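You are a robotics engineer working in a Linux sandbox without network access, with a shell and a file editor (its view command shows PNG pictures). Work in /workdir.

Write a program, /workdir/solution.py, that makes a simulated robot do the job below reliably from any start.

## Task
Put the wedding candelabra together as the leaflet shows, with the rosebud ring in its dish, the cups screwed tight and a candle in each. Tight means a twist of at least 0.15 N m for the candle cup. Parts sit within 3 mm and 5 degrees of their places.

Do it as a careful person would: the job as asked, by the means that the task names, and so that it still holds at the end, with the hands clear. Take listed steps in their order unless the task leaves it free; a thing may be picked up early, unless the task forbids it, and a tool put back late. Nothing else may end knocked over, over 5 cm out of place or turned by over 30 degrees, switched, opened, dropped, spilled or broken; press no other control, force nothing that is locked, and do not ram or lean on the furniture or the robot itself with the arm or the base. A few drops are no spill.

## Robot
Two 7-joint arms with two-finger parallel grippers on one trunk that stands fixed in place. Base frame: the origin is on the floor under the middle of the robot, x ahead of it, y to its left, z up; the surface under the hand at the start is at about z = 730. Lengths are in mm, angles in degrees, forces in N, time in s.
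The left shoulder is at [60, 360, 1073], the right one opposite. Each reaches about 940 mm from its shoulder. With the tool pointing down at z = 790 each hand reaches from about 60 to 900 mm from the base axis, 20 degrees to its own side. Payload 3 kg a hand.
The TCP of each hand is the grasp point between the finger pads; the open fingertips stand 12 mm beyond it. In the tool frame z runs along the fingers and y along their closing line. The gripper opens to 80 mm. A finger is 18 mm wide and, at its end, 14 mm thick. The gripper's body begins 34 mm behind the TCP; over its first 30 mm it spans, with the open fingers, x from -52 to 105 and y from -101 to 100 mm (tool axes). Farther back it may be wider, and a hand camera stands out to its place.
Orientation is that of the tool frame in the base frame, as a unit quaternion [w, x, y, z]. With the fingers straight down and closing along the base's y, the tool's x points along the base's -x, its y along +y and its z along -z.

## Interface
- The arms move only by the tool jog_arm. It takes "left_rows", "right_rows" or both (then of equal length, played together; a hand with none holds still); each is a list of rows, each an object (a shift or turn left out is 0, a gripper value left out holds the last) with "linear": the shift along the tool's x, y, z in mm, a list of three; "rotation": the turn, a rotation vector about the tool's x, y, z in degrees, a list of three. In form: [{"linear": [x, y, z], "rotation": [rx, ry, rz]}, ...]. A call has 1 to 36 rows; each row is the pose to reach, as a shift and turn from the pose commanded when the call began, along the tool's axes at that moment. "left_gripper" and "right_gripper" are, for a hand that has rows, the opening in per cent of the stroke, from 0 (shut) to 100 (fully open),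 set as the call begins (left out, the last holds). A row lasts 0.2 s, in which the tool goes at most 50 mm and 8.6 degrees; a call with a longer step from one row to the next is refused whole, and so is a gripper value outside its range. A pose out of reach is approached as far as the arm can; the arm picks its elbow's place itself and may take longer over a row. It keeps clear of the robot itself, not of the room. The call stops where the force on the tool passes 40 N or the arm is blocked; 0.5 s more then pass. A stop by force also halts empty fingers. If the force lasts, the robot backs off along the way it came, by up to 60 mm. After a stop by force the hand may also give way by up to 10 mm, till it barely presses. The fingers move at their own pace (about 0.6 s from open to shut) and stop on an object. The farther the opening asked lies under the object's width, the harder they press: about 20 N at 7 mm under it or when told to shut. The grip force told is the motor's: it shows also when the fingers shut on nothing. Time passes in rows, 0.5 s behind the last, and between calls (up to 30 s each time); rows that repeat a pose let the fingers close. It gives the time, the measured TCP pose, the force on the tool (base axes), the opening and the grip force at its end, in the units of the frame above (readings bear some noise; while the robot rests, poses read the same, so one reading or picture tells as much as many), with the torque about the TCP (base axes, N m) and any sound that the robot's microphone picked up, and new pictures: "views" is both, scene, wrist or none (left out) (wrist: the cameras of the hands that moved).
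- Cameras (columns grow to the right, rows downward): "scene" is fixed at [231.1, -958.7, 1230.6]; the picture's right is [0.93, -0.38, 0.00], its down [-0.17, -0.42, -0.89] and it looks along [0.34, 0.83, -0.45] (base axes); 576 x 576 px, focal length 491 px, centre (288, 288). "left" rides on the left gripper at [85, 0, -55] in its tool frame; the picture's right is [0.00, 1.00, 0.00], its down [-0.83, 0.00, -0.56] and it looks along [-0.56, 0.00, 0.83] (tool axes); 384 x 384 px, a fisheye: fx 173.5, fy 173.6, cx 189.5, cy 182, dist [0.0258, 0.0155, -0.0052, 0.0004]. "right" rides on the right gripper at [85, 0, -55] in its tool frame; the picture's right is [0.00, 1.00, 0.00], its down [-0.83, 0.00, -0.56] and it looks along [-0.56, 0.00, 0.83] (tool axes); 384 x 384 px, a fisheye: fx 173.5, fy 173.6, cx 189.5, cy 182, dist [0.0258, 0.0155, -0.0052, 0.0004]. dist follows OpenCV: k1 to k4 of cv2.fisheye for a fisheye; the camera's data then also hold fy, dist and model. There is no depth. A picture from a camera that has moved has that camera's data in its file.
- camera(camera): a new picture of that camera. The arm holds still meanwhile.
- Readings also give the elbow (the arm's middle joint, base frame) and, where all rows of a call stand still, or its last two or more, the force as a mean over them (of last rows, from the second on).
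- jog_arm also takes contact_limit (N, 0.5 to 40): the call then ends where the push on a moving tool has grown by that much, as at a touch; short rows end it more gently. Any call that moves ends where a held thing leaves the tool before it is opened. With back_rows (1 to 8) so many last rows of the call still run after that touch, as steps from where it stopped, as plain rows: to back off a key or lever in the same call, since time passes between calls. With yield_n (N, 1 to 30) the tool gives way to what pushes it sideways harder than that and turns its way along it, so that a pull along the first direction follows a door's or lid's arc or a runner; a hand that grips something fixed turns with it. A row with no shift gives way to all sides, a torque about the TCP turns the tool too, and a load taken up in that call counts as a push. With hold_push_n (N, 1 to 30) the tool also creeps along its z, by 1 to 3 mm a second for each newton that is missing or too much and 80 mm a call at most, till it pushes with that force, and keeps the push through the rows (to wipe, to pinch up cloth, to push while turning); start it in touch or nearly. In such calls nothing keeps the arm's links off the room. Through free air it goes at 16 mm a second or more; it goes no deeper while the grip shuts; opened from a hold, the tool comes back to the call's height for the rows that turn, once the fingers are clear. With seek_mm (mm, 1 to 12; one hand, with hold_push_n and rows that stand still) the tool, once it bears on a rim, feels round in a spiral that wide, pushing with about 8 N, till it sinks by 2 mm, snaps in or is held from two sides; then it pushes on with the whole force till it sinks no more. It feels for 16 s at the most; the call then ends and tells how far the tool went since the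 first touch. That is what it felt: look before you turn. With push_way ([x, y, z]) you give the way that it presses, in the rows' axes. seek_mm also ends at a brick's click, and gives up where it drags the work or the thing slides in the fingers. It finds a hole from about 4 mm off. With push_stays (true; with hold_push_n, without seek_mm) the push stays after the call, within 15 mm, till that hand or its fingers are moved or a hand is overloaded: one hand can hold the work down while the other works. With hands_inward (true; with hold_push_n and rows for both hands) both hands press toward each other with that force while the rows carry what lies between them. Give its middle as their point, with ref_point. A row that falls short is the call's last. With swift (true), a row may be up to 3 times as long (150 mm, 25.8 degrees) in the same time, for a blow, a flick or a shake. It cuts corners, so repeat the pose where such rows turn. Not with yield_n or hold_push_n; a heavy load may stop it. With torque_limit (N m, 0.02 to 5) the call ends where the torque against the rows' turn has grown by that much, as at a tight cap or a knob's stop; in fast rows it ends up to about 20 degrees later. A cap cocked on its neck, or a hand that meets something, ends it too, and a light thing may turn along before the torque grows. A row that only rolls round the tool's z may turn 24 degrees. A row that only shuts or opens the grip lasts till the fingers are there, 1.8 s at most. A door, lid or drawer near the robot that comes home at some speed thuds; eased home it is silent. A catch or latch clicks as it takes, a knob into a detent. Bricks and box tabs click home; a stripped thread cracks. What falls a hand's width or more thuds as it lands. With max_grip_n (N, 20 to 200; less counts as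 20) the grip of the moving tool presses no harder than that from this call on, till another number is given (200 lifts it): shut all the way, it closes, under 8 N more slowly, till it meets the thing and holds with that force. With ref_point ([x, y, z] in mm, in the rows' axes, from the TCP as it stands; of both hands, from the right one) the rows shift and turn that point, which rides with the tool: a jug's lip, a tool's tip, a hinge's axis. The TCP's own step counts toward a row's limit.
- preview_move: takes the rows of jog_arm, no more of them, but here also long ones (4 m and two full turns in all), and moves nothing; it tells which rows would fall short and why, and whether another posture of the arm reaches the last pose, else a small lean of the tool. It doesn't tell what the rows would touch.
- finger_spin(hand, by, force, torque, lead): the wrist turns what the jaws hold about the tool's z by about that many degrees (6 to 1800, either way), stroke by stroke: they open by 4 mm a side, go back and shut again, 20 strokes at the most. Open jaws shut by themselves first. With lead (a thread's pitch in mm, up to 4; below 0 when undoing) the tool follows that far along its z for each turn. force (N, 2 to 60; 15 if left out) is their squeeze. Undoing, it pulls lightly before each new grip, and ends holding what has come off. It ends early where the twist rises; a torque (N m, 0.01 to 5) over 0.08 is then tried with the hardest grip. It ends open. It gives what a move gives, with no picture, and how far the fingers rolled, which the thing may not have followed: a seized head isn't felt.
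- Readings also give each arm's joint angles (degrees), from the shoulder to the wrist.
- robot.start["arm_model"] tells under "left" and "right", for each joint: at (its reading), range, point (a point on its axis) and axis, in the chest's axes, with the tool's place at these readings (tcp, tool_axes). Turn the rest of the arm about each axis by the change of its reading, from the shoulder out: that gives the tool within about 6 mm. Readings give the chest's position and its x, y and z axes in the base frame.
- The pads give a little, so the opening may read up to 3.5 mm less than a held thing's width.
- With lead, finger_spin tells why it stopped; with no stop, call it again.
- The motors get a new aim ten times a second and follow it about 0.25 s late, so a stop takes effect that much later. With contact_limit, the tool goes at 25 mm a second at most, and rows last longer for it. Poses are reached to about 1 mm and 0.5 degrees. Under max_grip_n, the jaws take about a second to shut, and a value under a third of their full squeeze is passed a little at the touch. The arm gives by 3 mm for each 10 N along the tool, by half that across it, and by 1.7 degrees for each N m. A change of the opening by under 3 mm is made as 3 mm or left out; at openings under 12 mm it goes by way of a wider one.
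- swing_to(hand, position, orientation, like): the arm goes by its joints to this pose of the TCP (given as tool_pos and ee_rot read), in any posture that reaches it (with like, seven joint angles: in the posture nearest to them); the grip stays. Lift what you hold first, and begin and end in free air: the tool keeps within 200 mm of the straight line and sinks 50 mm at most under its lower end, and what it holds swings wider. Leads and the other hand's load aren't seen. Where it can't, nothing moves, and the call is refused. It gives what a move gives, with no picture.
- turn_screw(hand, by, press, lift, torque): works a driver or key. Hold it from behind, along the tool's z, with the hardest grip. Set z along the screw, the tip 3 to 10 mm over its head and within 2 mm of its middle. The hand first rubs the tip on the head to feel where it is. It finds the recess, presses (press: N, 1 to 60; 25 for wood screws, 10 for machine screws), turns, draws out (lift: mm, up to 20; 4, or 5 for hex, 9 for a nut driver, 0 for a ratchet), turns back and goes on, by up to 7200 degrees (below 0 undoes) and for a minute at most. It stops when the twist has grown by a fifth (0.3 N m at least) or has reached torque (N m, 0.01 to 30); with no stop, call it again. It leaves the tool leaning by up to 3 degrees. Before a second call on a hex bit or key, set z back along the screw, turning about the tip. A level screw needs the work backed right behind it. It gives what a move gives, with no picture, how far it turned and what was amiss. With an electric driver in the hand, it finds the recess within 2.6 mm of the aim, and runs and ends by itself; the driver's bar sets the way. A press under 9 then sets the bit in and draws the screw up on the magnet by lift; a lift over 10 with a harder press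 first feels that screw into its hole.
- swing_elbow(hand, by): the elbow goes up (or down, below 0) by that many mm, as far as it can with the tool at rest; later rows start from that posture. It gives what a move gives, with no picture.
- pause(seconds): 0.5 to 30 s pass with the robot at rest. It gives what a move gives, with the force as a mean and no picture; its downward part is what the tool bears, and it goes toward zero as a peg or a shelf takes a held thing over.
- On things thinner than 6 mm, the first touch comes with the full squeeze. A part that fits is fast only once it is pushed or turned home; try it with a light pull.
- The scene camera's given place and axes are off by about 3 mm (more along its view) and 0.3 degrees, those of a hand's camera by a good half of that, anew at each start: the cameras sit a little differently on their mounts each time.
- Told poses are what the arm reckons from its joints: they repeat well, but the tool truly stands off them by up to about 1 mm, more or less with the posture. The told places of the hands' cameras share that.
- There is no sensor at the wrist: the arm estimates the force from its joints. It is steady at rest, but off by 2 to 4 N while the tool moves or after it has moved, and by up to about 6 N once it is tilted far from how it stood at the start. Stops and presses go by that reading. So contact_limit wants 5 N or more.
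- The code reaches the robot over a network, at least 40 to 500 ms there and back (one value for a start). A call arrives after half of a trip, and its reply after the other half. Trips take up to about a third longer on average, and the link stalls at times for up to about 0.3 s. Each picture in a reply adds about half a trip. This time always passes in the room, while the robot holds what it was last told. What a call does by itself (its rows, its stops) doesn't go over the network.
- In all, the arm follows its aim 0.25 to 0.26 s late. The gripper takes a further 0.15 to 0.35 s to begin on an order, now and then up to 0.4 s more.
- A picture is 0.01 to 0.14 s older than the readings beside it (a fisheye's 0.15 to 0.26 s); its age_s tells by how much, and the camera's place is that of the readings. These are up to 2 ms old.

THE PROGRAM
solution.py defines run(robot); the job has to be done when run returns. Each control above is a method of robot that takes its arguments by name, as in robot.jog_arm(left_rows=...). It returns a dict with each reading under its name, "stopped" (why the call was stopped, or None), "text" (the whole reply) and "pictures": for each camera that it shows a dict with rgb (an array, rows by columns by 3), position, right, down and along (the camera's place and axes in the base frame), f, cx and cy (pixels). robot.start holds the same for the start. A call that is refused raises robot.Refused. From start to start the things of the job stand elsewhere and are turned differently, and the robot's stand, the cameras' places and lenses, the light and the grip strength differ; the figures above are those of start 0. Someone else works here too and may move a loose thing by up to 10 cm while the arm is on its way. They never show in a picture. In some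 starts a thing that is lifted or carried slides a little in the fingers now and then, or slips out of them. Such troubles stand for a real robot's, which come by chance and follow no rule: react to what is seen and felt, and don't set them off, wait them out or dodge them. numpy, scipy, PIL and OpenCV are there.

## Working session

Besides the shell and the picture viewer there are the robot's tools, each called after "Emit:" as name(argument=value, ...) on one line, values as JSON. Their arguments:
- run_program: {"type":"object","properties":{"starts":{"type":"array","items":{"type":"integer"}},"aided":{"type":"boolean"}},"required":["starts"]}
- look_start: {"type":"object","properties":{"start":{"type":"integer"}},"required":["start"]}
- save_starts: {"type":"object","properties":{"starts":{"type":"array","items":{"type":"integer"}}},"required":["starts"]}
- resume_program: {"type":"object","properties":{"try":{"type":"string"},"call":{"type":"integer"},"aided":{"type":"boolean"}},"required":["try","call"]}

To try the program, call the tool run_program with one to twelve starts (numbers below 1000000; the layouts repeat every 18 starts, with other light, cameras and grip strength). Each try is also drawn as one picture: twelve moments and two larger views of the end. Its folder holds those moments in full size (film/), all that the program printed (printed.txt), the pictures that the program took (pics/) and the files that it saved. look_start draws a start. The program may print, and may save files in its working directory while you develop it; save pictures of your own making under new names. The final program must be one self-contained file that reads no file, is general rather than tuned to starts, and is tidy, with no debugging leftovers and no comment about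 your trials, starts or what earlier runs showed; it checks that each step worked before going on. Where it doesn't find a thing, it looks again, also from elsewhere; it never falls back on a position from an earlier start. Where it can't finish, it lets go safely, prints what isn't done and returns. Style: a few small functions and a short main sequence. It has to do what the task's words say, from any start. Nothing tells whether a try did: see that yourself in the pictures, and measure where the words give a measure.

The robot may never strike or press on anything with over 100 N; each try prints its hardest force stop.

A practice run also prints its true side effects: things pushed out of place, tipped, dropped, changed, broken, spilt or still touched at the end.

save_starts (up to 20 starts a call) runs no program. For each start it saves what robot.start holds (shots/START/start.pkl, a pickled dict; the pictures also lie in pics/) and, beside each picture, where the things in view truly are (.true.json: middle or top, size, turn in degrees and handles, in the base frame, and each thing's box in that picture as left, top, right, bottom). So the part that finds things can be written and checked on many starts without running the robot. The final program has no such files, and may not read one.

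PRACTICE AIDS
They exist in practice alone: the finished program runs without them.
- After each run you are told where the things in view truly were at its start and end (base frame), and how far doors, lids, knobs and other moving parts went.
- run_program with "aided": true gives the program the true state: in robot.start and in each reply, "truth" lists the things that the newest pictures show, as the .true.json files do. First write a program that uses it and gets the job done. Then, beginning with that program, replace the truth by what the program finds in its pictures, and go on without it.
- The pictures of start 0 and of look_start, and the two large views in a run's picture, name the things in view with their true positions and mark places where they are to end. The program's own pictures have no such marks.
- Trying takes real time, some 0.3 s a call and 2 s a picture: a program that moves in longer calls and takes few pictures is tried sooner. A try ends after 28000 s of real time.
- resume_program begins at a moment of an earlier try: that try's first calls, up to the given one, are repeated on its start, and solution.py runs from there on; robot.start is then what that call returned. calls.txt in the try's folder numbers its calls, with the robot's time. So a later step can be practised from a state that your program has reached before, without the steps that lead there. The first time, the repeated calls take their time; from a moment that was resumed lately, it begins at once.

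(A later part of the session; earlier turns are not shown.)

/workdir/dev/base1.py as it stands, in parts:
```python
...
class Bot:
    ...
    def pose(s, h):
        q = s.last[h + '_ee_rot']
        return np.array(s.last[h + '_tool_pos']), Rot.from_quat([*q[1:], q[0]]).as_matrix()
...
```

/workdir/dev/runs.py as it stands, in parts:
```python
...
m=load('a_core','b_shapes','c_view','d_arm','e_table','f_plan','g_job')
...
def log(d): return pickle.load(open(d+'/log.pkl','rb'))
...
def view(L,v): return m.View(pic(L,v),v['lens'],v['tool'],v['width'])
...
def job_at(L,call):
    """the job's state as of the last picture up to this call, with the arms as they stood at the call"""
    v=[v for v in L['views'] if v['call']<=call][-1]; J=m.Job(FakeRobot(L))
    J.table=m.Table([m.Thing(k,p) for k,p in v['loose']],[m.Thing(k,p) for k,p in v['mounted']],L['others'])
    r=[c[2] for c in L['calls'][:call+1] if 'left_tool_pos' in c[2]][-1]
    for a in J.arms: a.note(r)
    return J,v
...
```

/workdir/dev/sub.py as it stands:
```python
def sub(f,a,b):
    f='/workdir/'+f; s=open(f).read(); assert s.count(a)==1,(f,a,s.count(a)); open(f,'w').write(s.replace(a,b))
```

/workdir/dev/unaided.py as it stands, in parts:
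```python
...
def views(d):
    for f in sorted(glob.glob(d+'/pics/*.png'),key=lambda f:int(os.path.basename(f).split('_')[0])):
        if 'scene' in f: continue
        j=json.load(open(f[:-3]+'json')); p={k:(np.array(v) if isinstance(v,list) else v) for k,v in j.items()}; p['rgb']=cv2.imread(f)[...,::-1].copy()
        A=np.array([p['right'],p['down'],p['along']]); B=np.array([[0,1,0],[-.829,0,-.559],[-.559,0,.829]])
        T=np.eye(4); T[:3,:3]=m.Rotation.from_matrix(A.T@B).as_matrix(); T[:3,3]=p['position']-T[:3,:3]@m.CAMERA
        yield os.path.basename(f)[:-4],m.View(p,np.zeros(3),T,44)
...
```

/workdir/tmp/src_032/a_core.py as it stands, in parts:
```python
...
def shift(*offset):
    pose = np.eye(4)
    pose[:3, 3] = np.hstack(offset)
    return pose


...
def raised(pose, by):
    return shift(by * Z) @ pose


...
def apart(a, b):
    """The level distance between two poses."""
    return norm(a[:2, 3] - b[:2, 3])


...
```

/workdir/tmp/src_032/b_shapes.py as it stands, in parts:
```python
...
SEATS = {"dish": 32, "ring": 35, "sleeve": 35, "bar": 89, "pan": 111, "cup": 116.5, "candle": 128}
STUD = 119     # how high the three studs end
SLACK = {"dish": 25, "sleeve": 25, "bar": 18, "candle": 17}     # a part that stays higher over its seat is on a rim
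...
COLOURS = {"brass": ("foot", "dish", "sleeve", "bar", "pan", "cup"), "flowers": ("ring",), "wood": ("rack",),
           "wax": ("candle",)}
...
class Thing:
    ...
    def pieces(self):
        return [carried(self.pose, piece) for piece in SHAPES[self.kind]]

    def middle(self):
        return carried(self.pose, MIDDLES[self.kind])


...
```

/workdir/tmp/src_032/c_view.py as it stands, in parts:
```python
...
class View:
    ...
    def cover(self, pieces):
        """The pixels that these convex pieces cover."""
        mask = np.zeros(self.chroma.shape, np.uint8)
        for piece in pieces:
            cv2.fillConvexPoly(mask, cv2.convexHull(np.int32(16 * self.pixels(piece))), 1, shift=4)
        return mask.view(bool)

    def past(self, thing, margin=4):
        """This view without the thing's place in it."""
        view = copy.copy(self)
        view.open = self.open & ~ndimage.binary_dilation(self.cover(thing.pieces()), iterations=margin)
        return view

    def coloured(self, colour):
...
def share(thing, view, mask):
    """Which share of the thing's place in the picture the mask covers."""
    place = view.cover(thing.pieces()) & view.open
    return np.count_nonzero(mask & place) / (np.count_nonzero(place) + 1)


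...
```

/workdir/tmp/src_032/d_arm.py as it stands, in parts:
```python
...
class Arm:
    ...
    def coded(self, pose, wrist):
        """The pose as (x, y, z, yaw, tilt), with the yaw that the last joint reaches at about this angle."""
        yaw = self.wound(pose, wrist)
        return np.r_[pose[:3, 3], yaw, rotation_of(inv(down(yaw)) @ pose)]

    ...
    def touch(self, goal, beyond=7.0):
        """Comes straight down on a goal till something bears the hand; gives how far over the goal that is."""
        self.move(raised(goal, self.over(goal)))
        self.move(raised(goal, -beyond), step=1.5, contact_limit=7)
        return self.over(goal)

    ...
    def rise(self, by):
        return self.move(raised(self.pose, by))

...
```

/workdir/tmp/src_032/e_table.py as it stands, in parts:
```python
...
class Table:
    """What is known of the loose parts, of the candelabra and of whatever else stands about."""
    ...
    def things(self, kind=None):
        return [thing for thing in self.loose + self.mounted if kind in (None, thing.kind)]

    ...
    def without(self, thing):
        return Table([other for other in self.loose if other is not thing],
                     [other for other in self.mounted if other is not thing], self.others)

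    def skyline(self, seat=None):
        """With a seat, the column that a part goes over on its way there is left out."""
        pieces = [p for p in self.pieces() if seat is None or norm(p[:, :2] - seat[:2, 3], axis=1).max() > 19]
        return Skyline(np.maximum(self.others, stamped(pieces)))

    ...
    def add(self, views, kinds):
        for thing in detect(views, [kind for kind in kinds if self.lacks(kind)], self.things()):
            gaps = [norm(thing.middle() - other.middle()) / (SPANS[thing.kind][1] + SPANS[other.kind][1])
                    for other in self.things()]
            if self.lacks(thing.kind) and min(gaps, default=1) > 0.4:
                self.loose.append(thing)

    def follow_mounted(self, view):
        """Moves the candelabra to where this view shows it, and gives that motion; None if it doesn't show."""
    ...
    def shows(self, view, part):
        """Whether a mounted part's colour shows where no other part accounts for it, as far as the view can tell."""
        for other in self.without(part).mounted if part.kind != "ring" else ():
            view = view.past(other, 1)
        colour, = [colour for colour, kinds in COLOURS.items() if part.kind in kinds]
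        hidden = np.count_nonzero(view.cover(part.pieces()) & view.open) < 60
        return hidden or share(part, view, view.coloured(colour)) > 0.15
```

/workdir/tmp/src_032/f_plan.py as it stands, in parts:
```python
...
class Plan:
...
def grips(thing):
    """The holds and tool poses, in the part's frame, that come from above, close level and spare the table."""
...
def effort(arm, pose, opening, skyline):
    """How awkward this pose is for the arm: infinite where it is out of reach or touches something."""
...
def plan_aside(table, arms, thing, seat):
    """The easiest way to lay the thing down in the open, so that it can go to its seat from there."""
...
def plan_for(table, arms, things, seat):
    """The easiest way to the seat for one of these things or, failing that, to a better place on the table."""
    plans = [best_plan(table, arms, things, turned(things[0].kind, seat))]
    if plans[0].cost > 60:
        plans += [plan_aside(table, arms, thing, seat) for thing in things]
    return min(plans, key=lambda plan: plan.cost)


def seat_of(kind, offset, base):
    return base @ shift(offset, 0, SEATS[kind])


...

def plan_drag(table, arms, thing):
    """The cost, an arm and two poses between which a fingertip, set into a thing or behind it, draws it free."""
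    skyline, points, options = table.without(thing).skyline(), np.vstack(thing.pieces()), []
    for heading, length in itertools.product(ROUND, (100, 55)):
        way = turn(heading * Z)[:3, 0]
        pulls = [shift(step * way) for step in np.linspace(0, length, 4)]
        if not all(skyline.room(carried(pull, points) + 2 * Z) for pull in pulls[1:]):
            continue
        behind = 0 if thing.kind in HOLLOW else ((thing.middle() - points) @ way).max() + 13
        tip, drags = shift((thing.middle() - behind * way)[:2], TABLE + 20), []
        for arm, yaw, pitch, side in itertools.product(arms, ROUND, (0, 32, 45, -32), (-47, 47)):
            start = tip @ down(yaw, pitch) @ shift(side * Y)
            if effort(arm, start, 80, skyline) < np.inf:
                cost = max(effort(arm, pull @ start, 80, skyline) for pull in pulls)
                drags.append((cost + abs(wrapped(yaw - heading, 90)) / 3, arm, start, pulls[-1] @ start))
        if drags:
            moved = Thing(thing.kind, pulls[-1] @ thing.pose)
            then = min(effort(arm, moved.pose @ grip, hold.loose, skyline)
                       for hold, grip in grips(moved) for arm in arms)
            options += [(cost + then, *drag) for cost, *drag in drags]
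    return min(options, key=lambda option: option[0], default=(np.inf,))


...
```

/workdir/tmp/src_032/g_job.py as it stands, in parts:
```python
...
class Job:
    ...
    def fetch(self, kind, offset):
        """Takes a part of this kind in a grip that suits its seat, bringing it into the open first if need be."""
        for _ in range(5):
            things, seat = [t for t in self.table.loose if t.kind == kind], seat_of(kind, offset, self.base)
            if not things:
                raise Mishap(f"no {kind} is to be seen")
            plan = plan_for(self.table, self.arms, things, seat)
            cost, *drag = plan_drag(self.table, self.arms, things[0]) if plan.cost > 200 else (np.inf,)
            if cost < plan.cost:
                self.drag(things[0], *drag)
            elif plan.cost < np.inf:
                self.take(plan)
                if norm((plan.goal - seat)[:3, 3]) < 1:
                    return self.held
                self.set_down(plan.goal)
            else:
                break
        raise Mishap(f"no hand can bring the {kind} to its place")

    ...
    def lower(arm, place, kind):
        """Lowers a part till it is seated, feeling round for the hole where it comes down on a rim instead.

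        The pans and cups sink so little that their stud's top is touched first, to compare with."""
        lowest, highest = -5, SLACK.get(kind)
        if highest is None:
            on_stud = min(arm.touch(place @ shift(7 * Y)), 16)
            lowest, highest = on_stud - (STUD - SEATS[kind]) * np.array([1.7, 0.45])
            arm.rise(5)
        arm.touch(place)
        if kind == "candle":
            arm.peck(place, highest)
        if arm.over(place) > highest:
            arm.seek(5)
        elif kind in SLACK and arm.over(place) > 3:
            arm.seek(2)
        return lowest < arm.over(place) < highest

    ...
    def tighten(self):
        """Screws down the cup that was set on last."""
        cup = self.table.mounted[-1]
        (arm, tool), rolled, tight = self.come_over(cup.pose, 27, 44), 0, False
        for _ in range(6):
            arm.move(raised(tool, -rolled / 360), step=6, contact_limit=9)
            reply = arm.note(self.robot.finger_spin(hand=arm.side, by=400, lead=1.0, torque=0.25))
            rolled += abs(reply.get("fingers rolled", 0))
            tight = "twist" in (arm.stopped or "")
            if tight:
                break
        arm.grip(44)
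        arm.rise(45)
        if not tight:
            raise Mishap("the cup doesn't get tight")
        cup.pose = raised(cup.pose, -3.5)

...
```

View /workdir/tmp/a.png

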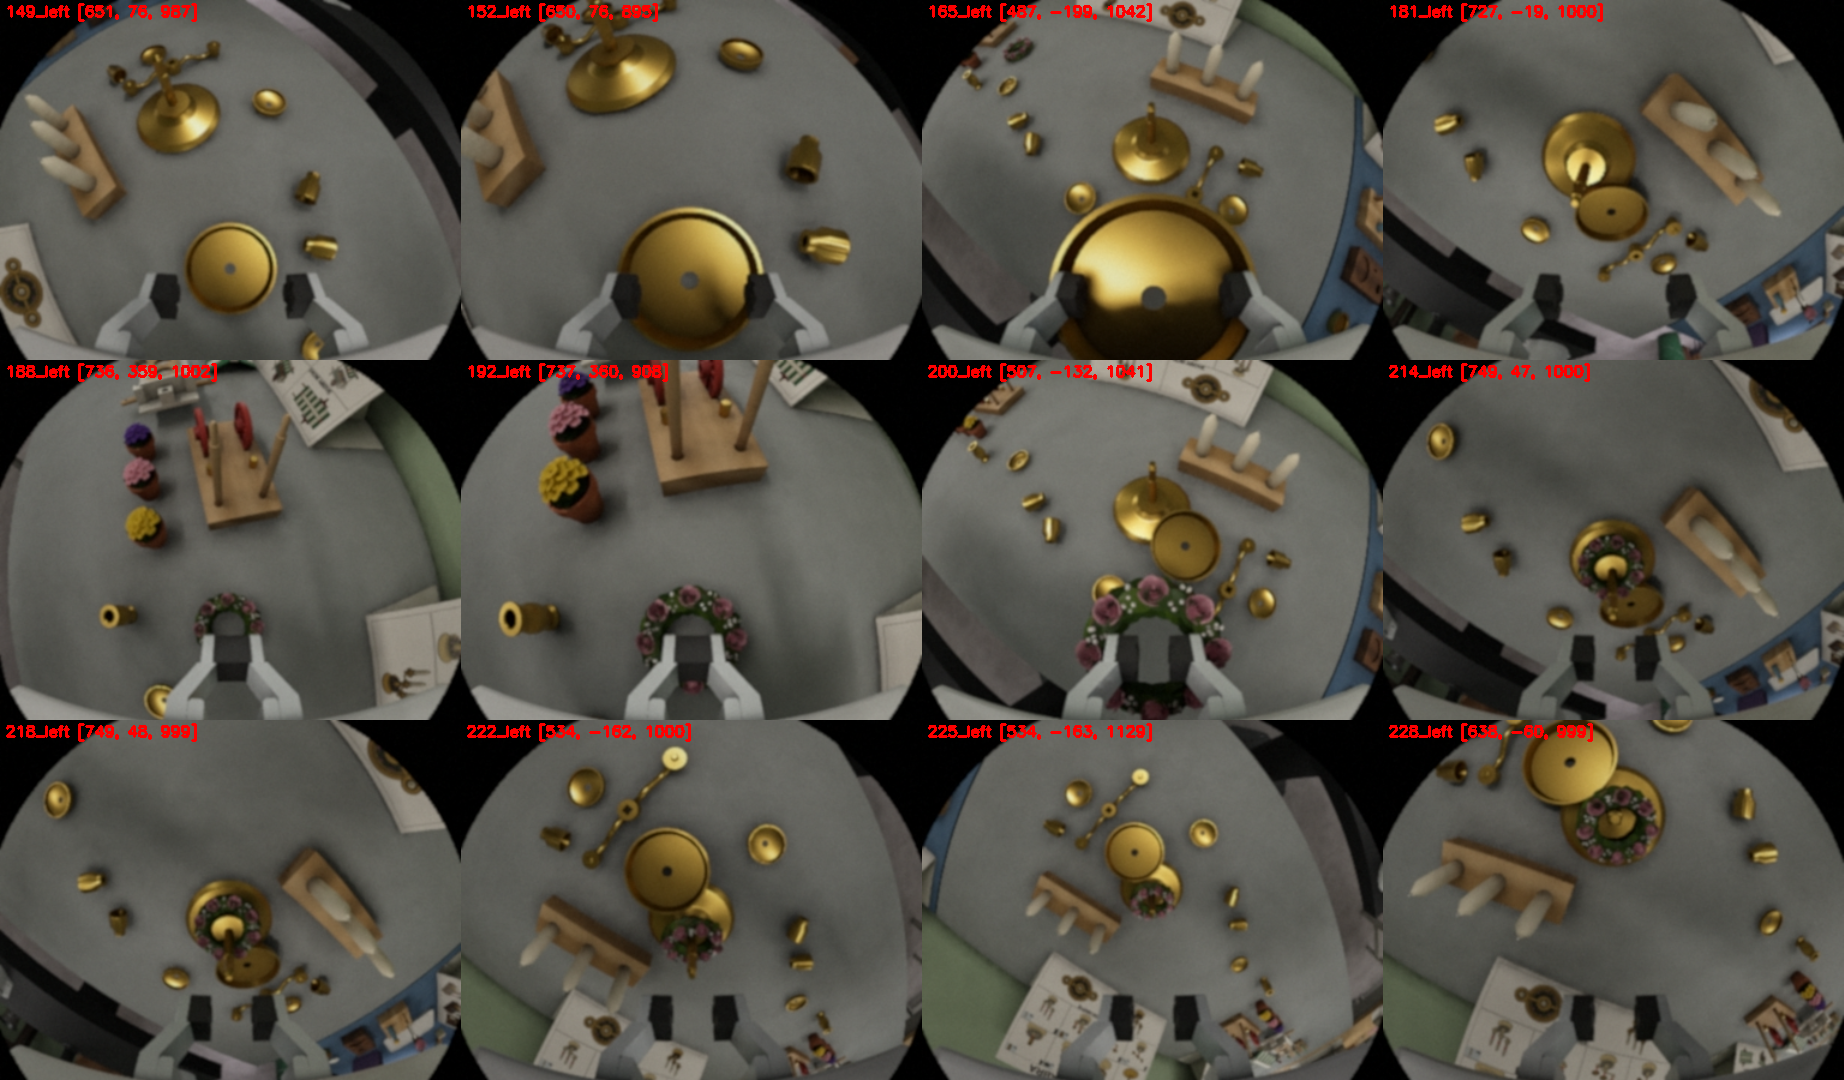

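```bash
cd /workdir && cat > tmp/shares.py <<'E'
import sys,glob; sys.path.insert(0,'dev')
from runs import *
from collections import defaultdict
R=defaultdict(list); W=defaultdict(list)
for d in sorted(glob.glob('runs/02[4578]_*')+glob.glob('runs/03[01]_*')):
    try: L=log(d)
    except Exception as e: continue
    seen=set()
    for v in L['views']:
        n=len(v['mounted'])
        if v['tag']!='sight_from_aside' or n in seen or n<2: continue
        seen.add(n); V=view(L,v); T=m.Table([],[m.Thing(k,p) for k,p in v['mounted']],None)
        if T.follow_mounted(V) is None: continue
        part=T.mounted[-1]
        for other in T.mounted[:-1] if part.kind!='ring' else (): V=V.past(other,1)
        colour,=[c for c,k in m.COLOURS.items() if part.kind in k]
        px=np.count_nonzero(V.cover(part.pieces())&V.open)
        R[part.kind,n].append((round(m.share(part,V,V.coloured(colour)),2),round(m.share(part,V,V.bare),2),px,d[5:]))
for k in sorted(R,key=lambda k:k[1]):
    r=sorted(R[k]); print(k,len(r),'share',[x[0] for x in r[:5]],'bare',sorted(x[1] for x in r)[-5:],'px',sorted(x[2] for x in r)[:3],np.median([x[2] for x in r]))
E
python3 tmp/shares.py | sed 's/np.float64//g; s/np.int64//g'; python3 - <<'E'
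import glob,re
for f in sorted(glob.glob('/workdir/runs/0[123]*/log.txt')):
    last=''
    for l in open(f):
        if 'SEATED' in l: last=l.split()[3]
        g=re.search(r'base\s+\[\s*(\S+)\s+(\S+)',l)
        if g and abs(float(g[1]))+abs(float(g[2]))>15: print(f[14:26],'after',last,l[:60].strip())
E
```

```text
('dish', 2) 36 share [(0.33), (0.37), (0.37), (0.38), (0.39)] bare [(0.0), (0.0), (0.0), (0.0), (0.0)] px [(556), (567), (569)] 586.0
('ring', 3) 36 share [(0.47), (0.48), (0.48), (0.48), (0.49)] bare [(0.0), (0.0), (0.0), (0.0), (0.0)] px [(2147), (2148), (2160)] 2215.0
('sleeve', 4) 36 share [(0.0), (0.0), (0.0), (0.0), (0.0)] bare [(0.0), (0.0), (0.0), (0.0), (0.0)] px [(0), (0), (0)] 0.0
('bar', 5) 36 share [(0.73), (0.74), (0.75), (0.76), (0.78)] bare [(0.01), (0.02), (0.02), (0.02), (0.02)] px [(702), (826), (829)] 895.0
('pan', 6) 36 share [(0.69), (0.7), (0.7), (0.72), (0.73)] bare [(0.0), (0.0), (0.0), (0.0), (0.0)] px [(502), (505), (505)] 521.5
('pan', 7) 36 share [(0.67), (0.72), (0.73), (0.73), (0.74)] bare [(0.0), (0.0), (0.01), (0.01), (0.01)] px [(285), (319), (337)] 606.0
('pan', 8) 36 share [(0.61), (0.61), (0.63), (0.65), (0.67)] bare [(0.01), (0.01), (0.01), (0.02), (0.03)] px [(276), (296), (308)] 368.5
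('cup', 9) 36 share [(0.32), (0.34), (0.35), (0.36), (0.36)] bare [(0.0), (0.0), (0.0), (0.0), (0.0)] px [(322), (325), (326)] 339.0
('cup', 10) 36 share [(0.0), (0.0), (0.3), (0.36), (0.37)] bare [(0.0), (0.0), (0.0), (0.0), (0.0)] px [(0), (0), (17)] 299.5
('cup', 11) 34 share [(0.0), (0.0), (0.0), (0.26), (0.32)] bare [(0.0), (0.0), (0.0), (0.01), (0.01)] px [(0), (0), (0)] 79.5
('candle', 12) 34 share [(0.79), (0.87), (0.87), (0.91), (0.91)] bare [(0.01), (0.01), (0.01), (0.01), (0.02)] px [(1136), (1139), (1146)] 1194.5
('candle', 13) 33 share [(0.0), (0.0), (0.0), (0.0), (0.0)] bare [(0.97), (0.97), (0.98), (0.98), (1.0)] px [(0), (0), (0)] 380.0
('candle', 14) 33 share [(0.0), (0.0), (0.71), (0.77), (0.8)] bare [(0.19), (0.22), (0.28), (0.28), (0.34)] px [(0), (0), (277)] 311.0
023_start15/ after  [84 148]   base  [-65.  -57.1   0. ] yaw 15.0 ERR foot [ 0.
027_start25/ after  [87 123]   base  [-45.1 -32.7   0. ] yaw -15.0 ERR foot [0.9
028_start25/ after  [87 123]   base  [19.2 92.   0. ] yaw -15.0 ERR foot [0.2 0.
031_start27/ after  [71 109]   base  [ -0.3 -71.9   0. ] yaw 0.6 ERR foot [-1.1
```

```bash
cd /workdir && grep -c . runs/032_start117/calls.txt; ls runs/032_start117/pics/*.png | sed 's/.*\///' | sort -n | tail -62 | tr '\n' ' '; cat dev/unaided.py; cat runs/032_start117/pics/$(ls runs/032_start117/pics/ | grep json | tail -1)
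```

```text
560
315_right.png 320_left.png 323_left.png 332_left.png 346_left.png 351_right.png 355_right.png 358_right.png 362_right.png 373_right.png 389_right.png 392_right.png 411_right.png 415_right.png 425_right.png 441_right.png 444_right.png 463_left.png 466_left.png 469_left.png 472_left.png 475_left.png 479_left.png 484_right.png 487_right.png 490_right.png 493_right.png 496_right.png 499_right.png 502_right.png 505_right.png 508_right.png 513_left.png 517_left.png 520_left.png 523_left.png 526_left.png 529_left.png 534_right.png 537_right.png 540_right.png 543_right.png 546_right.png 549_right.png 554_right.png 557_right.png 560_right.png 566_left.png 569_left.png 572_left.png 575_left.png 578_left.png 581_left.png 586_right.png 589_right.png 592_right.png 595_right.png 598_right.png 601_right.png 604_right.png 608_right.png 611_right.png import sys,glob,os,json; sys.path.insert(0,'/workdir/dev')
from runs import *
def views(d):
    for f in sorted(glob.glob(d+'/pics/*.png'),key=lambda f:int(os.path.basename(f).split('_')[0])):
        if 'scene' in f: continue
        j=json.load(open(f[:-3]+'json')); p={k:(np.array(v) if isinstance(v,list) else v) for k,v in j.items()}; p['rgb']=cv2.imread(f)[...,::-1].copy()
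        A=np.array([p['right'],p['down'],p['along']]); B=np.array([[0,1,0],[-.829,0,-.559],[-.559,0,.829]])
        T=np.eye(4); T[:3,:3]=m.Rotation.from_matrix(A.T@B).as_matrix(); T[:3,3]=p['position']-T[:3,:3]@m.CAMERA
        yield os.path.basename(f)[:-4],m.View(p,np.zeros(3),T,44)
if __name__=='__main__':
    d=sys.argv[1]; base=m.shift(float(sys.argv[2]),float(sys.argv[3]),730)
    for n,V in views(d):
        r=norm((V.eye-base[:3,3])[:2])
        if int(n.split('_')[0])>int(sys.argv[4]) and V.eye[2]>990 and (r<15 or 140<r<160):
            P=[m.carried(base@m.shift(0,0,z),p) for k,z in (('foot',0),('dish',32)) for p in m.SHAPES[k]]
            mo,sc=m.match([V],P,base,(4,4,0,0,0,0))
            print(n,'top' if r<15 else 'aside %.0f'%m.bearing(V.eye-base[:3,3]),'%.2f'%sc,(mo@base)[:2,3].round(1),m.ring_offset(V,mo@base)[:2])
{"position": [790.3, -100.5, 1050.8], "right": [-0.3421, -0.9397, -0.0065], "down": [-0.9116, 0.3301, 0.2453], "along": [-0.2284, 0.0898, -0.9694], "f": 173.5, "cx": 189.5, "cy": 182.0, "fy": 173.6, "dist": [0.0258, 0.0155, -0.0052, 0.0004], "model": "fisheye", "age_s": 0.207}
```

```bash
cd /workdir && cat > tmp/p181.py <<'E'
import sys; sys.path.insert(0,'dev')
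from unaided import *
for n,V in views('runs/032_start122'):
    if n.startswith('181'): break
base=m.shift(616,-135,730); T=m.Table([],[m.Thing('foot',base),m.Thing('dish',base@m.shift(0,0,32))],None)
print(T.follow_mounted(V),T.mounted[0].pose[:3,3]); part=T.mounted[1]; W=V.past(T.mounted[0],1)
print(m.share(part,W,W.coloured('brass')),m.share(part,W,W.bare),np.count_nonzero(W.cover(part.pieces())&W.open))
E
python3 tmp/p181.py; cat > tmp/why5.py <<'E'
import sys; sys.path.insert(0,'dev')
from runs import *
for d,c in (('runs/031_start27',487),('runs/025_start27',403)):
  L=log(d); J,v=job_at(L,c)
  cup=min(J.table.things('cup'),key=lambda t:norm(t.middle()[:2]-[828,-179]))
  for o in J.table.things('candle'):
    sk=J.table.without(cup).without(o).skyline()
    print(o.middle().round(),min((round(m.effort(a,cup.pose@g,h.loose,sk),0),h.height) for h,g in m.grips(cup) for a in J.arms))
E
python3 tmp/why5.py
```

```text
[[ 1.    0.    0.   29.08]
 [ 0.    1.    0.   77.29]
 [ 0.    0.    1.    0.  ]
 [ 0.    0.    0.    1.  ]] [645.08 -57.71 730.  ]
0.4828828828828829 0.3675675675675676 554
[ 744. -196.  791.] (np.float64(31.0), 18)
[ 744. -131.  791.] (np.float64(31.0), 18)
[744. -66. 791.] (np.float64(31.0), 18)
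[ 744. -196.  791.] (np.float64(31.0), 18)
[ 744. -131.  791.] (np.float64(30.0), 18)
[744. -66. 791.] (np.float64(298.0), 18)
```

```bash
cd /workdir && cat > solution.py <<'E'
def run(robot):
    s = robot.start
    print(s.get("left_tool_pos"), s.get("left_wrist_force"), s.get("left_grip_width"), s.get("stopped"))
    r = robot.camera(camera="scene")
    print([(u["name"], u["centre"], u["tilt"]) for u in r["truth"] if u["name"] in ("candelabra foot", "flower dish")])
    r = robot.camera(camera="left")
    print([(u["name"], u["centre"], u["tilt"]) for u in r["truth"] if u["name"] in ("candelabra foot", "flower dish")])
E
```

```text
(no output)
```

Emit:
resume_program(try="032_start122", call=147, aided=true)

```text
start 122: the program ran to its end; ended at 241 s after 2 calls; force stops 0; side effects: candle dish is still touched; picture: runs/033_start122/film.png
truly, at the start (base frame, mm): candelabra foot middle [826.0, 78.0, 789.0], turned -171.0 degrees; flower dish middle [665.0, 98.0, 738.0], turned 16.0 degrees; rosebud ring middle [731.0, 334.0, 742.0], turned -11.0 degrees; column sleeve middle [601.0, 377.0, 757.0], turned -147.0 degrees; candelabra arm bar middle [580.0, -218.0, 745.0], turned 0.0 degrees; drip pan middle [622.0, 252.0, 736.0], turned -112.0 degrees; taper candle middle [766.0, -83.0, 793.0], turned -83.0 degrees; drip pan middle [493.0, -69.0, 736.0], turned 98.0 degrees; taper candle middle [773.0, -147.0, 793.0], turned -83.0 degrees; drip pan middle [592.0, -283.0, 736.0], turned -148.0 degrees; taper candle middle [781.0, -212.0, 793.0], turned -83.0 degrees; candle cup middle [669.0, -281.0, 744.0], turned -83.0 degrees; candle cup middle [560.0, 133.0, 744.0], turned -43.0 degrees; candle cup middle [528.0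, 67.0, 744.0], turned -146.0 degrees; yellow potted plant middle [660.0, 474.0, 766.0], turned -90.0 degrees; candle rack middle [773.0, -147.0, 747.0], turned -83.0 degrees
truly, at the end (base frame, mm): candelabra foot middle [642.0, -57.0, 789.0], turned -150.0 degrees; flower dish middle [618.0, -124.0, 769.0], turned 165.0 degrees; rosebud ring middle [731.0, 334.0, 742.0], turned -11.0 degrees; column sleeve middle [601.0, 377.0, 757.0], turned -147.0 degrees; candelabra arm bar middle [580.0, -218.0, 745.0], turned 0.0 degrees; drip pan middle [622.0, 252.0, 736.0], turned -112.0 degrees; taper candle middle [766.0, -83.0, 793.0], turned -83.0 degrees; drip pan middle [493.0, -69.0, 736.0], turned 98.0 degrees; taper candle middle [773.0, -147.0, 793.0], turned -83.0 degrees; drip pan middle [592.0, -283.0, 736.0], turned -148.0 degrees; taper candle middle [781.0, -212.0, 793.0], turned -83.0 degrees; candle cup middle [669.0, -281.0, 744.0], turned -83.0 degrees; candle cup middle [560.0, 133.0, 744.0], turned -43.0 degrees; candle cup middle [528.0, 67.0, 744.0], turned -146.0 degrees; candle rack middle [773.0, -147.0, 747.0], turned -83.0 degrees; tealight holder middle [520.0, -600.0, 741.0], turned -90.0 degrees
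[618.9, -123.9, 779.3] [0.8, 0.2, -0.2] 69.9 stopped in row 11 (left hand): the force on the tool changed by as much as was asked; the commanded pose now lies on the row's line, as far along as the tool got
[('candelabra foot', [642.0, -57.0, 789.0], 0), ('flower dish', [618.0, -124.0, 769.0], 1)]
[('candelabra foot', [642.0, -57.0, 789.0], 0), ('flower dish', [618.0, -124.0, 769.0], 1)]
```

Emit:
resume_program(try="032_start122", call=143, aided=true)

```text
start 122: the program ran to its end; ended at 221 s after 2 calls; force stops 0; side effects: candle dish is still touched; picture: runs/034_start122/film.png
truly, at the start (base frame, mm): candelabra foot middle [826.0, 78.0, 789.0], turned -171.0 degrees; flower dish middle [665.0, 98.0, 738.0], turned 16.0 degrees; rosebud ring middle [731.0, 334.0, 742.0], turned -11.0 degrees; column sleeve middle [601.0, 377.0, 757.0], turned -147.0 degrees; candelabra arm bar middle [580.0, -218.0, 745.0], turned 0.0 degrees; drip pan middle [622.0, 252.0, 736.0], turned -112.0 degrees; taper candle middle [766.0, -83.0, 793.0], turned -83.0 degrees; drip pan middle [493.0, -69.0, 736.0], turned 98.0 degrees; taper candle middle [773.0, -147.0, 793.0], turned -83.0 degrees; drip pan middle [592.0, -283.0, 736.0], turned -148.0 degrees; taper candle middle [781.0, -212.0, 793.0], turned -83.0 degrees; candle cup middle [669.0, -281.0, 744.0], turned -83.0 degrees; candle cup middle [560.0, 133.0, 744.0], turned -43.0 degrees; candle cup middle [528.0, 67.0, 744.0], turned -146.0 degrees; yellow potted plant middle [660.0, 474.0, 766.0], turned -90.0 degrees; candle rack middle [773.0, -147.0, 747.0], turned -83.0 degrees
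truly, at the end (base frame, mm): candelabra foot middle [642.0, -57.0, 789.0], turned -150.0 degrees; flower dish middle [619.0, -124.0, 877.0], turned 165.0 degrees; rosebud ring middle [731.0, 334.0, 742.0], turned -11.0 degrees; column sleeve middle [601.0, 377.0, 757.0], turned -147.0 degrees; candelabra arm bar middle [580.0, -218.0, 745.0], turned 0.0 degrees; drip pan middle [622.0, 252.0, 736.0], turned -112.0 degrees; taper candle middle [766.0, -83.0, 793.0], turned -83.0 degrees; drip pan middle [493.0, -69.0, 736.0], turned 98.0 degrees; taper candle middle [773.0, -147.0, 793.0], turned -83.0 degrees; drip pan middle [592.0, -283.0, 736.0], turned -148.0 degrees; taper candle middle [781.0, -212.0, 793.0], turned -83.0 degrees; candle cup middle [669.0, -281.0, 744.0], turned -83.0 degrees; candle cup middle [560.0, 133.0, 744.0], turned -43.0 degrees; candle cup middle [528.0, 67.0, 744.0], turned -146.0 degrees; candle rack middle [773.0, -147.0, 747.0], turned -83.0 degrees; tealight holder middle [520.0, -600.0, 741.0], turned -90.0 degrees
[619.7, -123.5, 887.3] [-0.1, 2.5, -2.0] 69.7 None
[('candelabra foot', [642.0, -57.0, 789.0], 0), ('flower dish', [619.0, -124.0, 877.0], 0)]
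[('candelabra foot', [642.0, -57.0, 789.0], 0), ('flower dish', [619.0, -124.0, 877.0], 0)]
```

```bash
cd /workdir && PYTHONPATH=dev python3 - <<'E'
from sub import sub
sub('src/g_job.py','''        The pans and cups sink so little that their stud's top is touched first, to compare with."""
        lowest, highest = -5, SLACK.get(kind)
        if highest is None:
''','''        The stud's top is touched first where the part hides the foot, or sinks too little to tell otherwise."""
        lowest, highest = -5, SLACK.get(kind)
        if kind == "dish":
            if arm.touch(raised(place @ shift(10 * Y), STUD - SEATS[kind])) < lowest:
                return False
            arm.rise(5)
        elif highest is None:
''')
sub('src/e_table.py','''        return hidden or share(part, view, view.coloured(colour)) > 0.15''',
'''        mask = view.coloured(colour)
        return hidden or share(part, view, mask) > 0.15 + 2 * share(part, view, view.bare & ~mask)''')
sub('src/f_plan.py','''def plan_drag(table, arms, thing):''','''def pick_effort(arms, thing, skyline):
    return min(effort(arm, thing.pose @ grip, hold.loose, skyline) for hold, grip in grips(thing) for arm in arms)


def plan_clearing(table, arms, thing, base):
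    """The easiest way to put aside one of the parts that keep the hands from a thing."""
    near = [other for other in table.loose if other.kind != "rack" and apart(other.pose, thing.pose) < 150]
    cleared = replace(table, loose=[other for other in table.loose if other not in near])
    plans, at_best = [Plan(np.inf)], pick_effort(arms, thing, cleared.skyline())
    for other in near if at_best < 200 else ():
        if other is not thing:
            then = min(pick_effort(arms, thing, table.without(thing).without(other).skyline()), at_best + 60)
            plan = plan_aside(table, arms, other, seat_of(other.kind, 0, base))
            plans.append(replace(plan, cost=plan.cost + then))
    return min(plans, key=lambda plan: plan.cost)


def plan_drag(table, arms, thing):''')
sub('src/f_plan.py','''            moved = Thing(thing.kind, pulls[-1] @ thing.pose)
            then = min(effort(arm, moved.pose @ grip, hold.loose, skyline)
                       for hold, grip in grips(moved) for arm in arms)
''','''            then = pick_effort(arms, Thing(thing.kind, pulls[-1] @ thing.pose), skyline)
''')
sub('src/g_job.py','''            plan = plan_for(self.table, self.arms, things, seat)
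''','''            plan = plan_for(self.table, self.arms, things, seat)
            if plan.cost > 200:
                plan = min(plan, plan_clearing(self.table, self.arms, things[0], self.base), key=lambda p: p.cost)
''')
sub('src/g_job.py','''        for _ in range(5):
            things, seat''','''        for _ in range(6):
            things, seat''')
E
sed -i 's/R\[part.kind,n\].append((round(m.share(part,V,V.coloured(colour)),2)/R[part.kind,n].append((9 if px<60 else round(m.share(part,V,V.coloured(colour))-2*m.share(part,V,V.bare\&~V.coloured(colour)),2)/' tmp/shares.py; python3 tmp/shares.py | sed 's/np.float64//g; s/np.int64//g' | cut -c1-80
cat > tmp/why4.py <<'E'
import sys; sys.path.insert(0,'dev')
from runs import *
for d,c in (('runs/031_start27',487),('runs/025_start27',403)):
  L=log(d); J,v=job_at(L,c)
  cup=min(J.table.things('cup'),key=lambda t:norm(t.middle()[:2]-[828,-179])); t=time.time()
  p=m.plan_clearing(J.table,J.arms,cup,J.base); print(p.cost,p.thing.middle(),p.arm.side,p.arm.coded(p.thing.pose@p.grip,0),p.goal[:3,3],p.goal[:3,2],time.time()-t)
E
python3 tmp/why4.py; ./build.sh dev
```

```text
('dish', 2) 36 share [(0.33), (0.37), (0.37), (0.37), (0.39)] bare [(0.0), (0.0)
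('ring', 3) 36 share [(0.47), (0.48), (0.48), (0.48), (0.49)] bare [(0.0), (0.0)
('sleeve', 4) 36 share [9, 9, 9, 9, 9] bare [(0.0), (0.0), (0.0), (0.0), (0.0)] 
('bar', 5) 36 share [(0.71), (0.72), (0.73), (0.74), (0.76)] bare [(0.01), (0.02
('pan', 6) 36 share [(0.68), (0.69), (0.7), (0.72), (0.73)] bare [(0.0), (0.0), 
('pan', 7) 36 share [(0.67), (0.72), (0.72), (0.73), (0.73)] bare [(0.0), (0.0),
('pan', 8) 36 share [(0.58), (0.59), (0.61), (0.63), (0.67)] bare [(0.01), (0.01
('cup', 9) 36 share [(0.32), (0.34), (0.35), (0.36), (0.36)] bare [(0.0), (0.0),
('cup', 10) 36 share [(0.3), (0.36), (0.37), (0.39), (0.4)] bare [(0.0), (0.0), 
('cup', 11) 34 share [(0.23), (0.32), (0.32), (0.34), (0.38)] bare [(0.0), (0.0)
('candle', 12) 34 share [(0.79), (0.84), (0.84), (0.89), (0.9)] bare [(0.01), (0
('candle', 13) 33 share [(-0.11), (0.27), (0.28), (0.39), (0.43)] bare [(0.97), 
('candle', 14) 33 share [(0.58), (0.59), (0.6), (0.6), (0.61)] bare [(0.19), (0.
73.17755330254414 [ 743.99 -195.71  791.24] right [ 743.99 -195.71  825.24   60.13    0.      0.      0.  ] [ 455. -195.  730.] [0. 0. 1.] 5.7815515995025635
71.50026989755 [ 743.71 -131.01  791.1 ] right [ 743.71 -131.01  825.1    60.1    -0.      0.     -0.  ] [410. -60. 730.] [0. 0. 1.] 5.7825798988342285
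1433 solution.py
```

```bash
cd /workdir && PYTHONPATH=dev python3 - <<'E'
from sub import sub
sub('src/e_table.py','''        mask = view.coloured(colour)
        return hidden or share(part, view, mask) > 0.15 + 2 * share(part, view, view.bare & ~mask)''',
'''        against = 2 * share(part, view, view.bare) if colour == "brass" else 0
        return hidden or share(part, view, view.coloured(colour)) > 0.15 + against''')
sub('src/f_plan.py','''    near = [other for other in table.loose if other.kind != "rack" and apart(other.pose, thing.pose) < 150]
    cleared = replace(table, loose=[other for other in table.loose if other not in near])
    plans, at_best = [Plan(np.inf)], pick_effort(arms, thing, cleared.skyline())
    for other in near if at_best < 200 else ():
        if other is not thing:
            then = min(pick_effort(arms, thing, table.without(thing).without(other).skyline()), at_best + 60)
            plan = plan_aside(table, arms, other, seat_of(other.kind, 0, base))
            plans.append(replace(plan, cost=plan.cost + then))
''','''    rest, plans = table.without(thing), [Plan(np.inf)]
    near = [other for other in rest.loose if other.kind != "rack" and apart(other.pose, thing.pose) < 150]
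    cleared = replace(rest, loose=[other for other in rest.loose if other not in near])
    at_best = pick_effort(arms, thing, cleared.skyline())
    if at_best < 200 < pick_effort(arms, thing, rest.skyline()):
        for other in near:
            then = min(pick_effort(arms, thing, rest.without(other).skyline()), at_best + 60)
            plan = plan_aside(table, arms, other, seat_of(other.kind, 0, base))
            plans.append(replace(plan, cost=plan.cost + then))
''')
E
python3 tmp/why4.py 2>&1 | tail -3; ./build.sh dev; awk 'length>120' src/*.py
```

```text
    p=m.plan_clearing(J.table,J.arms,cup,J.base); print(p.cost,p.thing.middle(),p.arm.side,p.arm.coded(p.thing.pose@p.grip,0),p.goal[:3,3],p.goal[:3,2],time.time()-t)
                                                               ^^^^^^^^^^^^^^
AttributeError: 'NoneType' object has no attribute 'middle'
1434 solution.py
```

Emit:
run_program(starts=[117,122,45,63], aided=true)

```text
start 117: the program ran to its end; ended at 1208 s after 605 calls; force stops 0; side effects: none; picture: runs/035_start117/film.png
truly, at the start (base frame, mm): candelabra foot middle [613.0, 84.0, 789.0], turned 15.0 degrees; flower dish middle [616.0, 260.0, 738.0], turned -61.0 degrees; rosebud ring middle [757.0, 248.0, 742.0], turned -102.0 degrees; column sleeve middle [449.0, 163.0, 757.0], turned -47.0 degrees; candelabra arm bar middle [642.0, -398.0, 745.0], turned -92.0 degrees; drip pan middle [642.0, -249.0, 736.0], turned -38.0 degrees; taper candle middle [745.0, -65.0, 793.0], turned -90.0 degrees; drip pan middle [444.0, 51.0, 736.0], turned -36.0 degrees; taper candle middle [745.0, -130.0, 793.0], turned -90.0 degrees; drip pan middle [505.0, -44.0, 736.0], turned 79.0 degrees; taper candle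 middle [745.0, -195.0, 793.0], turned -90.0 degrees; candle cup middle [740.0, -267.0, 744.0], turned 20.0 degrees; candle cup middle [828.0, -179.0, 744.0], turned -52.0 degrees; candle cup middle [592.0, -76.0, 744.0], turned -31.0 degrees; canopy pole middle [655.0, 490.0, 813.0], turned -90.0 degrees; yellow potted plant middle [560.0, 474.0, 766.0], turned -90.0 degrees
truly, at the end (base frame, mm): candelabra foot middle [635.0, 103.0, 789.0], turned 14.0 degrees; flower dish middle [635.0, 103.0, 770.0], turned 135.0 degrees; rosebud ring middle [636.0, 103.0, 777.0], turned -71.0 degrees; column sleeve middle [636.0, 103.0, 792.0], turned -68.0 degrees; candelabra arm bar middle [635.0, 103.0, 834.0], turned -166.0 degrees; drip pan middle [560.0, 84.0, 847.0], turned -41.0 degrees; taper candle middle [710.0, 121.0, 913.0], turned 89.0 degrees; drip pan middle [711.0, 121.0, 847.0], turned 86.0 degrees; taper candle middle [559.0, 84.0, 913.0], turned 30.0 degrees; drip pan middle [635.0, 102.0, 847.0], turned 142.0 degrees; taper candle middle [635.0, 103.0, 913.0], turned -61.0 degrees; candle cup middle [559.0, 84.0, 861.0], turned 116.0 degrees; candle cup middle [711.0, 121.0, 861.0], turned 85.0 degrees; candle cup middle [635.0, 103.0, 861.0], turned -144.0 degrees; tealight holder middle [420.0, -600.0, 741.0], turned -90.0 degrees; pink potted plant middle [560.0, 552.0, 766.0], turned -90.0 degrees
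The candelabra is put together.

start 122: the program ran to its end; ended at 1340 s after 630 calls; force stops 0; side effects: none; picture: runs/035_start122/film.png
truly, at the start (base frame, mm): candelabra foot middle [826.0, 78.0, 789.0], turned -171.0 degrees; flower dish middle [665.0, 98.0, 738.0], turned 16.0 degrees; rosebud ring middle [731.0, 334.0, 742.0], turned -11.0 degrees; column sleeve middle [601.0, 377.0, 757.0], turned -147.0 degrees; candelabra arm bar middle [580.0, -218.0, 745.0], turned 0.0 degrees; drip pan middle [622.0, 252.0, 736.0], turned -112.0 degrees; taper candle middle [766.0, -83.0, 793.0], turned -83.0 degrees; drip pan middle [493.0, -69.0, 736.0], turned 98.0 degrees; taper candle middle [773.0, -147.0, 793.0], turned -83.0 degrees; drip pan middle [592.0, -283.0, 736.0], turned -148.0 degrees; taper candle middle [781.0, -212.0, 793.0], turned -83.0 degrees; candle cup middle [669.0, -281.0, 744.0], turned -83.0 degrees; candle cup middle [560.0, 133.0, 744.0], turned -43.0 degrees; candle cup middle [528.0, 67.0, 744.0], turned -146.0 degrees; yellow potted plant middle [660.0, 474.0, 766.0], turned -90.0 degrees; candle rack middle [773.0, -147.0, 747.0], turned -83.0 degrees
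truly, at the end (base frame, mm): candelabra foot middle [618.0, -136.0, 789.0], turned -167.0 degrees; flower dish middle [618.0, -137.0, 770.0], turned 165.0 degrees; rosebud ring middle [619.0, -137.0, 777.0], turned -61.0 degrees; column sleeve middle [618.0, -137.0, 792.0], turned -153.0 degrees; candelabra arm bar middle [618.0, -136.0, 834.0], turned 13.0 degrees; drip pan middle [694.0, -119.0, 847.0], turned 111.0 degrees; taper candle middle [694.0, -118.0, 913.0], turned -92.0 degrees; drip pan middle [543.0, -154.0, 847.0], turned 19.0 degrees; taper candle middle [542.0, -154.0, 913.0], turned -142.0 degrees; drip pan middle [618.0, -137.0, 847.0], turned -167.0 degrees; taper candle middle [618.0, -136.0, 913.0], turned -92.0 degrees; candle cup middle [694.0, -119.0, 861.0], turned -91.0 degrees; candle cup middle [618.0, -136.0, 861.0], turned 75.0 degrees; candle cup middle [542.0, -154.0, 861.0], turned -100.0 degrees; tealight holder middle [520.0, -600.0, 741.0], turned -90.0 degrees; walnut block middle [635.0, -642.0, 745.0], turned -90.0 degrees
The candelabra is put together.

start 45: the program ran to its end; ended at 1263 s after 626 calls; force stops 0; side effects: none; picture: runs/035_start45/film.png
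truly, at the start (base frame, mm): candelabra foot middle [613.0, 84.0, 789.0], turned 15.0 degrees; flower dish middle [616.0, 260.0, 738.0], turned -61.0 degrees; rosebud ring middle [757.0, 248.0, 742.0], turned -102.0 degrees; column sleeve middle [449.0, 163.0, 757.0], turned -47.0 degrees; candelabra arm bar middle [642.0, -398.0, 745.0], turned -92.0 degrees; drip pan middle [642.0, -249.0, 736.0], turned -38.0 degrees; taper candle middle [745.0, -65.0, 793.0], turned -90.0 degrees; drip pan middle [444.0, 51.0, 736.0], turned -36.0 degrees; taper candle middle [745.0, -130.0, 793.0], turned -90.0 degrees; drip pan middle [505.0, -44.0, 736.0], turned 79.0 degrees; taper candle middle [745.0, -195.0, 793.0], turned -90.0 degrees; candle cup middle [740.0, -267.0, 744.0], turned 20.0 degrees; candle cup middle [828.0, -179.0, 744.0], turned -52.0 degrees; candle cup middle [592.0, -76.0, 744.0], turned -31.0 degrees; yellow potted plant middle [560.0, 474.0, 766.0], turned -90.0 degrees; canopy pole middle [655.0, 490.0, 813.0], turned -90.0 degrees
truly, at the end (base frame, mm): candelabra foot middle [633.0, 106.0, 789.0], turned 16.0 degrees; flower dish middle [633.0, 106.0, 770.0], turned 135.0 degrees; rosebud ring middle [632.0, 106.0, 777.0], turned -79.0 degrees; column sleeve middle [633.0, 105.0, 792.0], turned -55.0 degrees; candelabra arm bar middle [633.0, 106.0, 834.0], turned -164.0 degrees; drip pan middle [558.0, 84.0, 847.0], turned -37.0 degrees; taper candle middle [708.0, 126.0, 913.0], turned 151.0 degrees; drip pan middle [707.0, 127.0, 847.0], turned 82.0 degrees; taper candle middle [557.0, 85.0, 913.0], turned -89.0 degrees; drip pan middle [632.0, 105.0, 847.0], turned 14.0 degrees; taper candle middle [632.0, 105.0, 913.0], turned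 -74.0 degrees; candle cup middle [558.0, 85.0, 861.0], turned 111.0 degrees; candle cup middle [708.0, 127.0, 861.0], turned 94.0 degrees; candle cup middle [633.0, 106.0, 861.0], turned 74.0 degrees; tealight holder middle [420.0, -600.0, 741.0], turned -90.0 degrees; pink potted plant middle [560.0, 552.0, 766.0], turned -90.0 degrees
Setback: the pan isn't where it was.
Setback: the cup isn't where it was.
The candelabra is put together.

start 63: the program ran to its end; ended at 1226 s after 591 calls; force stops 0; side effects: none; picture: runs/035_start63/film.png
truly, at the start (base frame, mm): candelabra foot middle [613.0, 84.0, 789.0], turned 15.0 degrees; flower dish middle [616.0, 260.0, 738.0], turned -61.0 degrees; rosebud ring middle [757.0, 248.0, 742.0], turned -102.0 degrees; column sleeve middle [449.0, 163.0, 757.0], turned -47.0 degrees; candelabra arm bar middle [642.0, -398.0, 745.0], turned -92.0 degrees; drip pan middle [642.0, -249.0, 736.0], turned -38.0 degrees; taper candle middle [745.0, -65.0, 793.0], turned -90.0 degrees; drip pan middle [444.0, 51.0, 736.0], turned -36.0 degrees; taper candle middle [745.0, -130.0, 793.0], turned -90.0 degrees; drip pan middle [505.0, -44.0, 736.0], turned 79.0 degrees; taper candle middle [745.0, -195.0, 793.0], turned -90.0 degrees; candle cup middle [740.0, -267.0, 744.0], turned 20.0 degrees; candle cup middle [828.0, -179.0, 744.0], turned -52.0 degrees; candle cup middle [592.0, -76.0, 744.0], turned -31.0 degrees; canopy pole middle [655.0, 490.0, 813.0], turned -90.0 degrees; yellow potted plant middle [560.0, 474.0, 766.0], turned -90.0 degrees
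truly, at the end (base frame, mm): candelabra foot middle [634.0, 103.0, 789.0], turned 13.0 degrees; flower dish middle [634.0, 103.0, 770.0], turned 148.0 degrees; rosebud ring middle [634.0, 103.0, 777.0], turned -73.0 degrees; column sleeve middle [634.0, 104.0, 792.0], turned -69.0 degrees; candelabra arm bar middle [634.0, 103.0, 834.0], turned -167.0 degrees; drip pan middle [559.0, 85.0, 847.0], turned -41.0 degrees; taper candle middle [710.0, 121.0, 913.0], turned 89.0 degrees; drip pan middle [710.0, 121.0, 847.0], turned 85.0 degrees; taper candle middle [558.0, 85.0, 913.0], turned -107.0 degrees; drip pan middle [634.0, 103.0, 847.0], turned 132.0 degrees; taper candle middle [634.0, 103.0, 913.0], turned -77.0 degrees; candle cup middle [558.0, 85.0, 861.0], turned 126.0 degrees; candle cup middle [710.0, 121.0, 861.0], turned 90.0 degrees; candle cup middle [634.0, 103.0, 861.0], turned 72.0 degrees; tealight holder middle [420.0, -600.0, 741.0], turned -90.0 degrees; pink potted plant middle [560.0, 552.0, 766.0], turned -90.0 degrees
The candelabra is put together.
```

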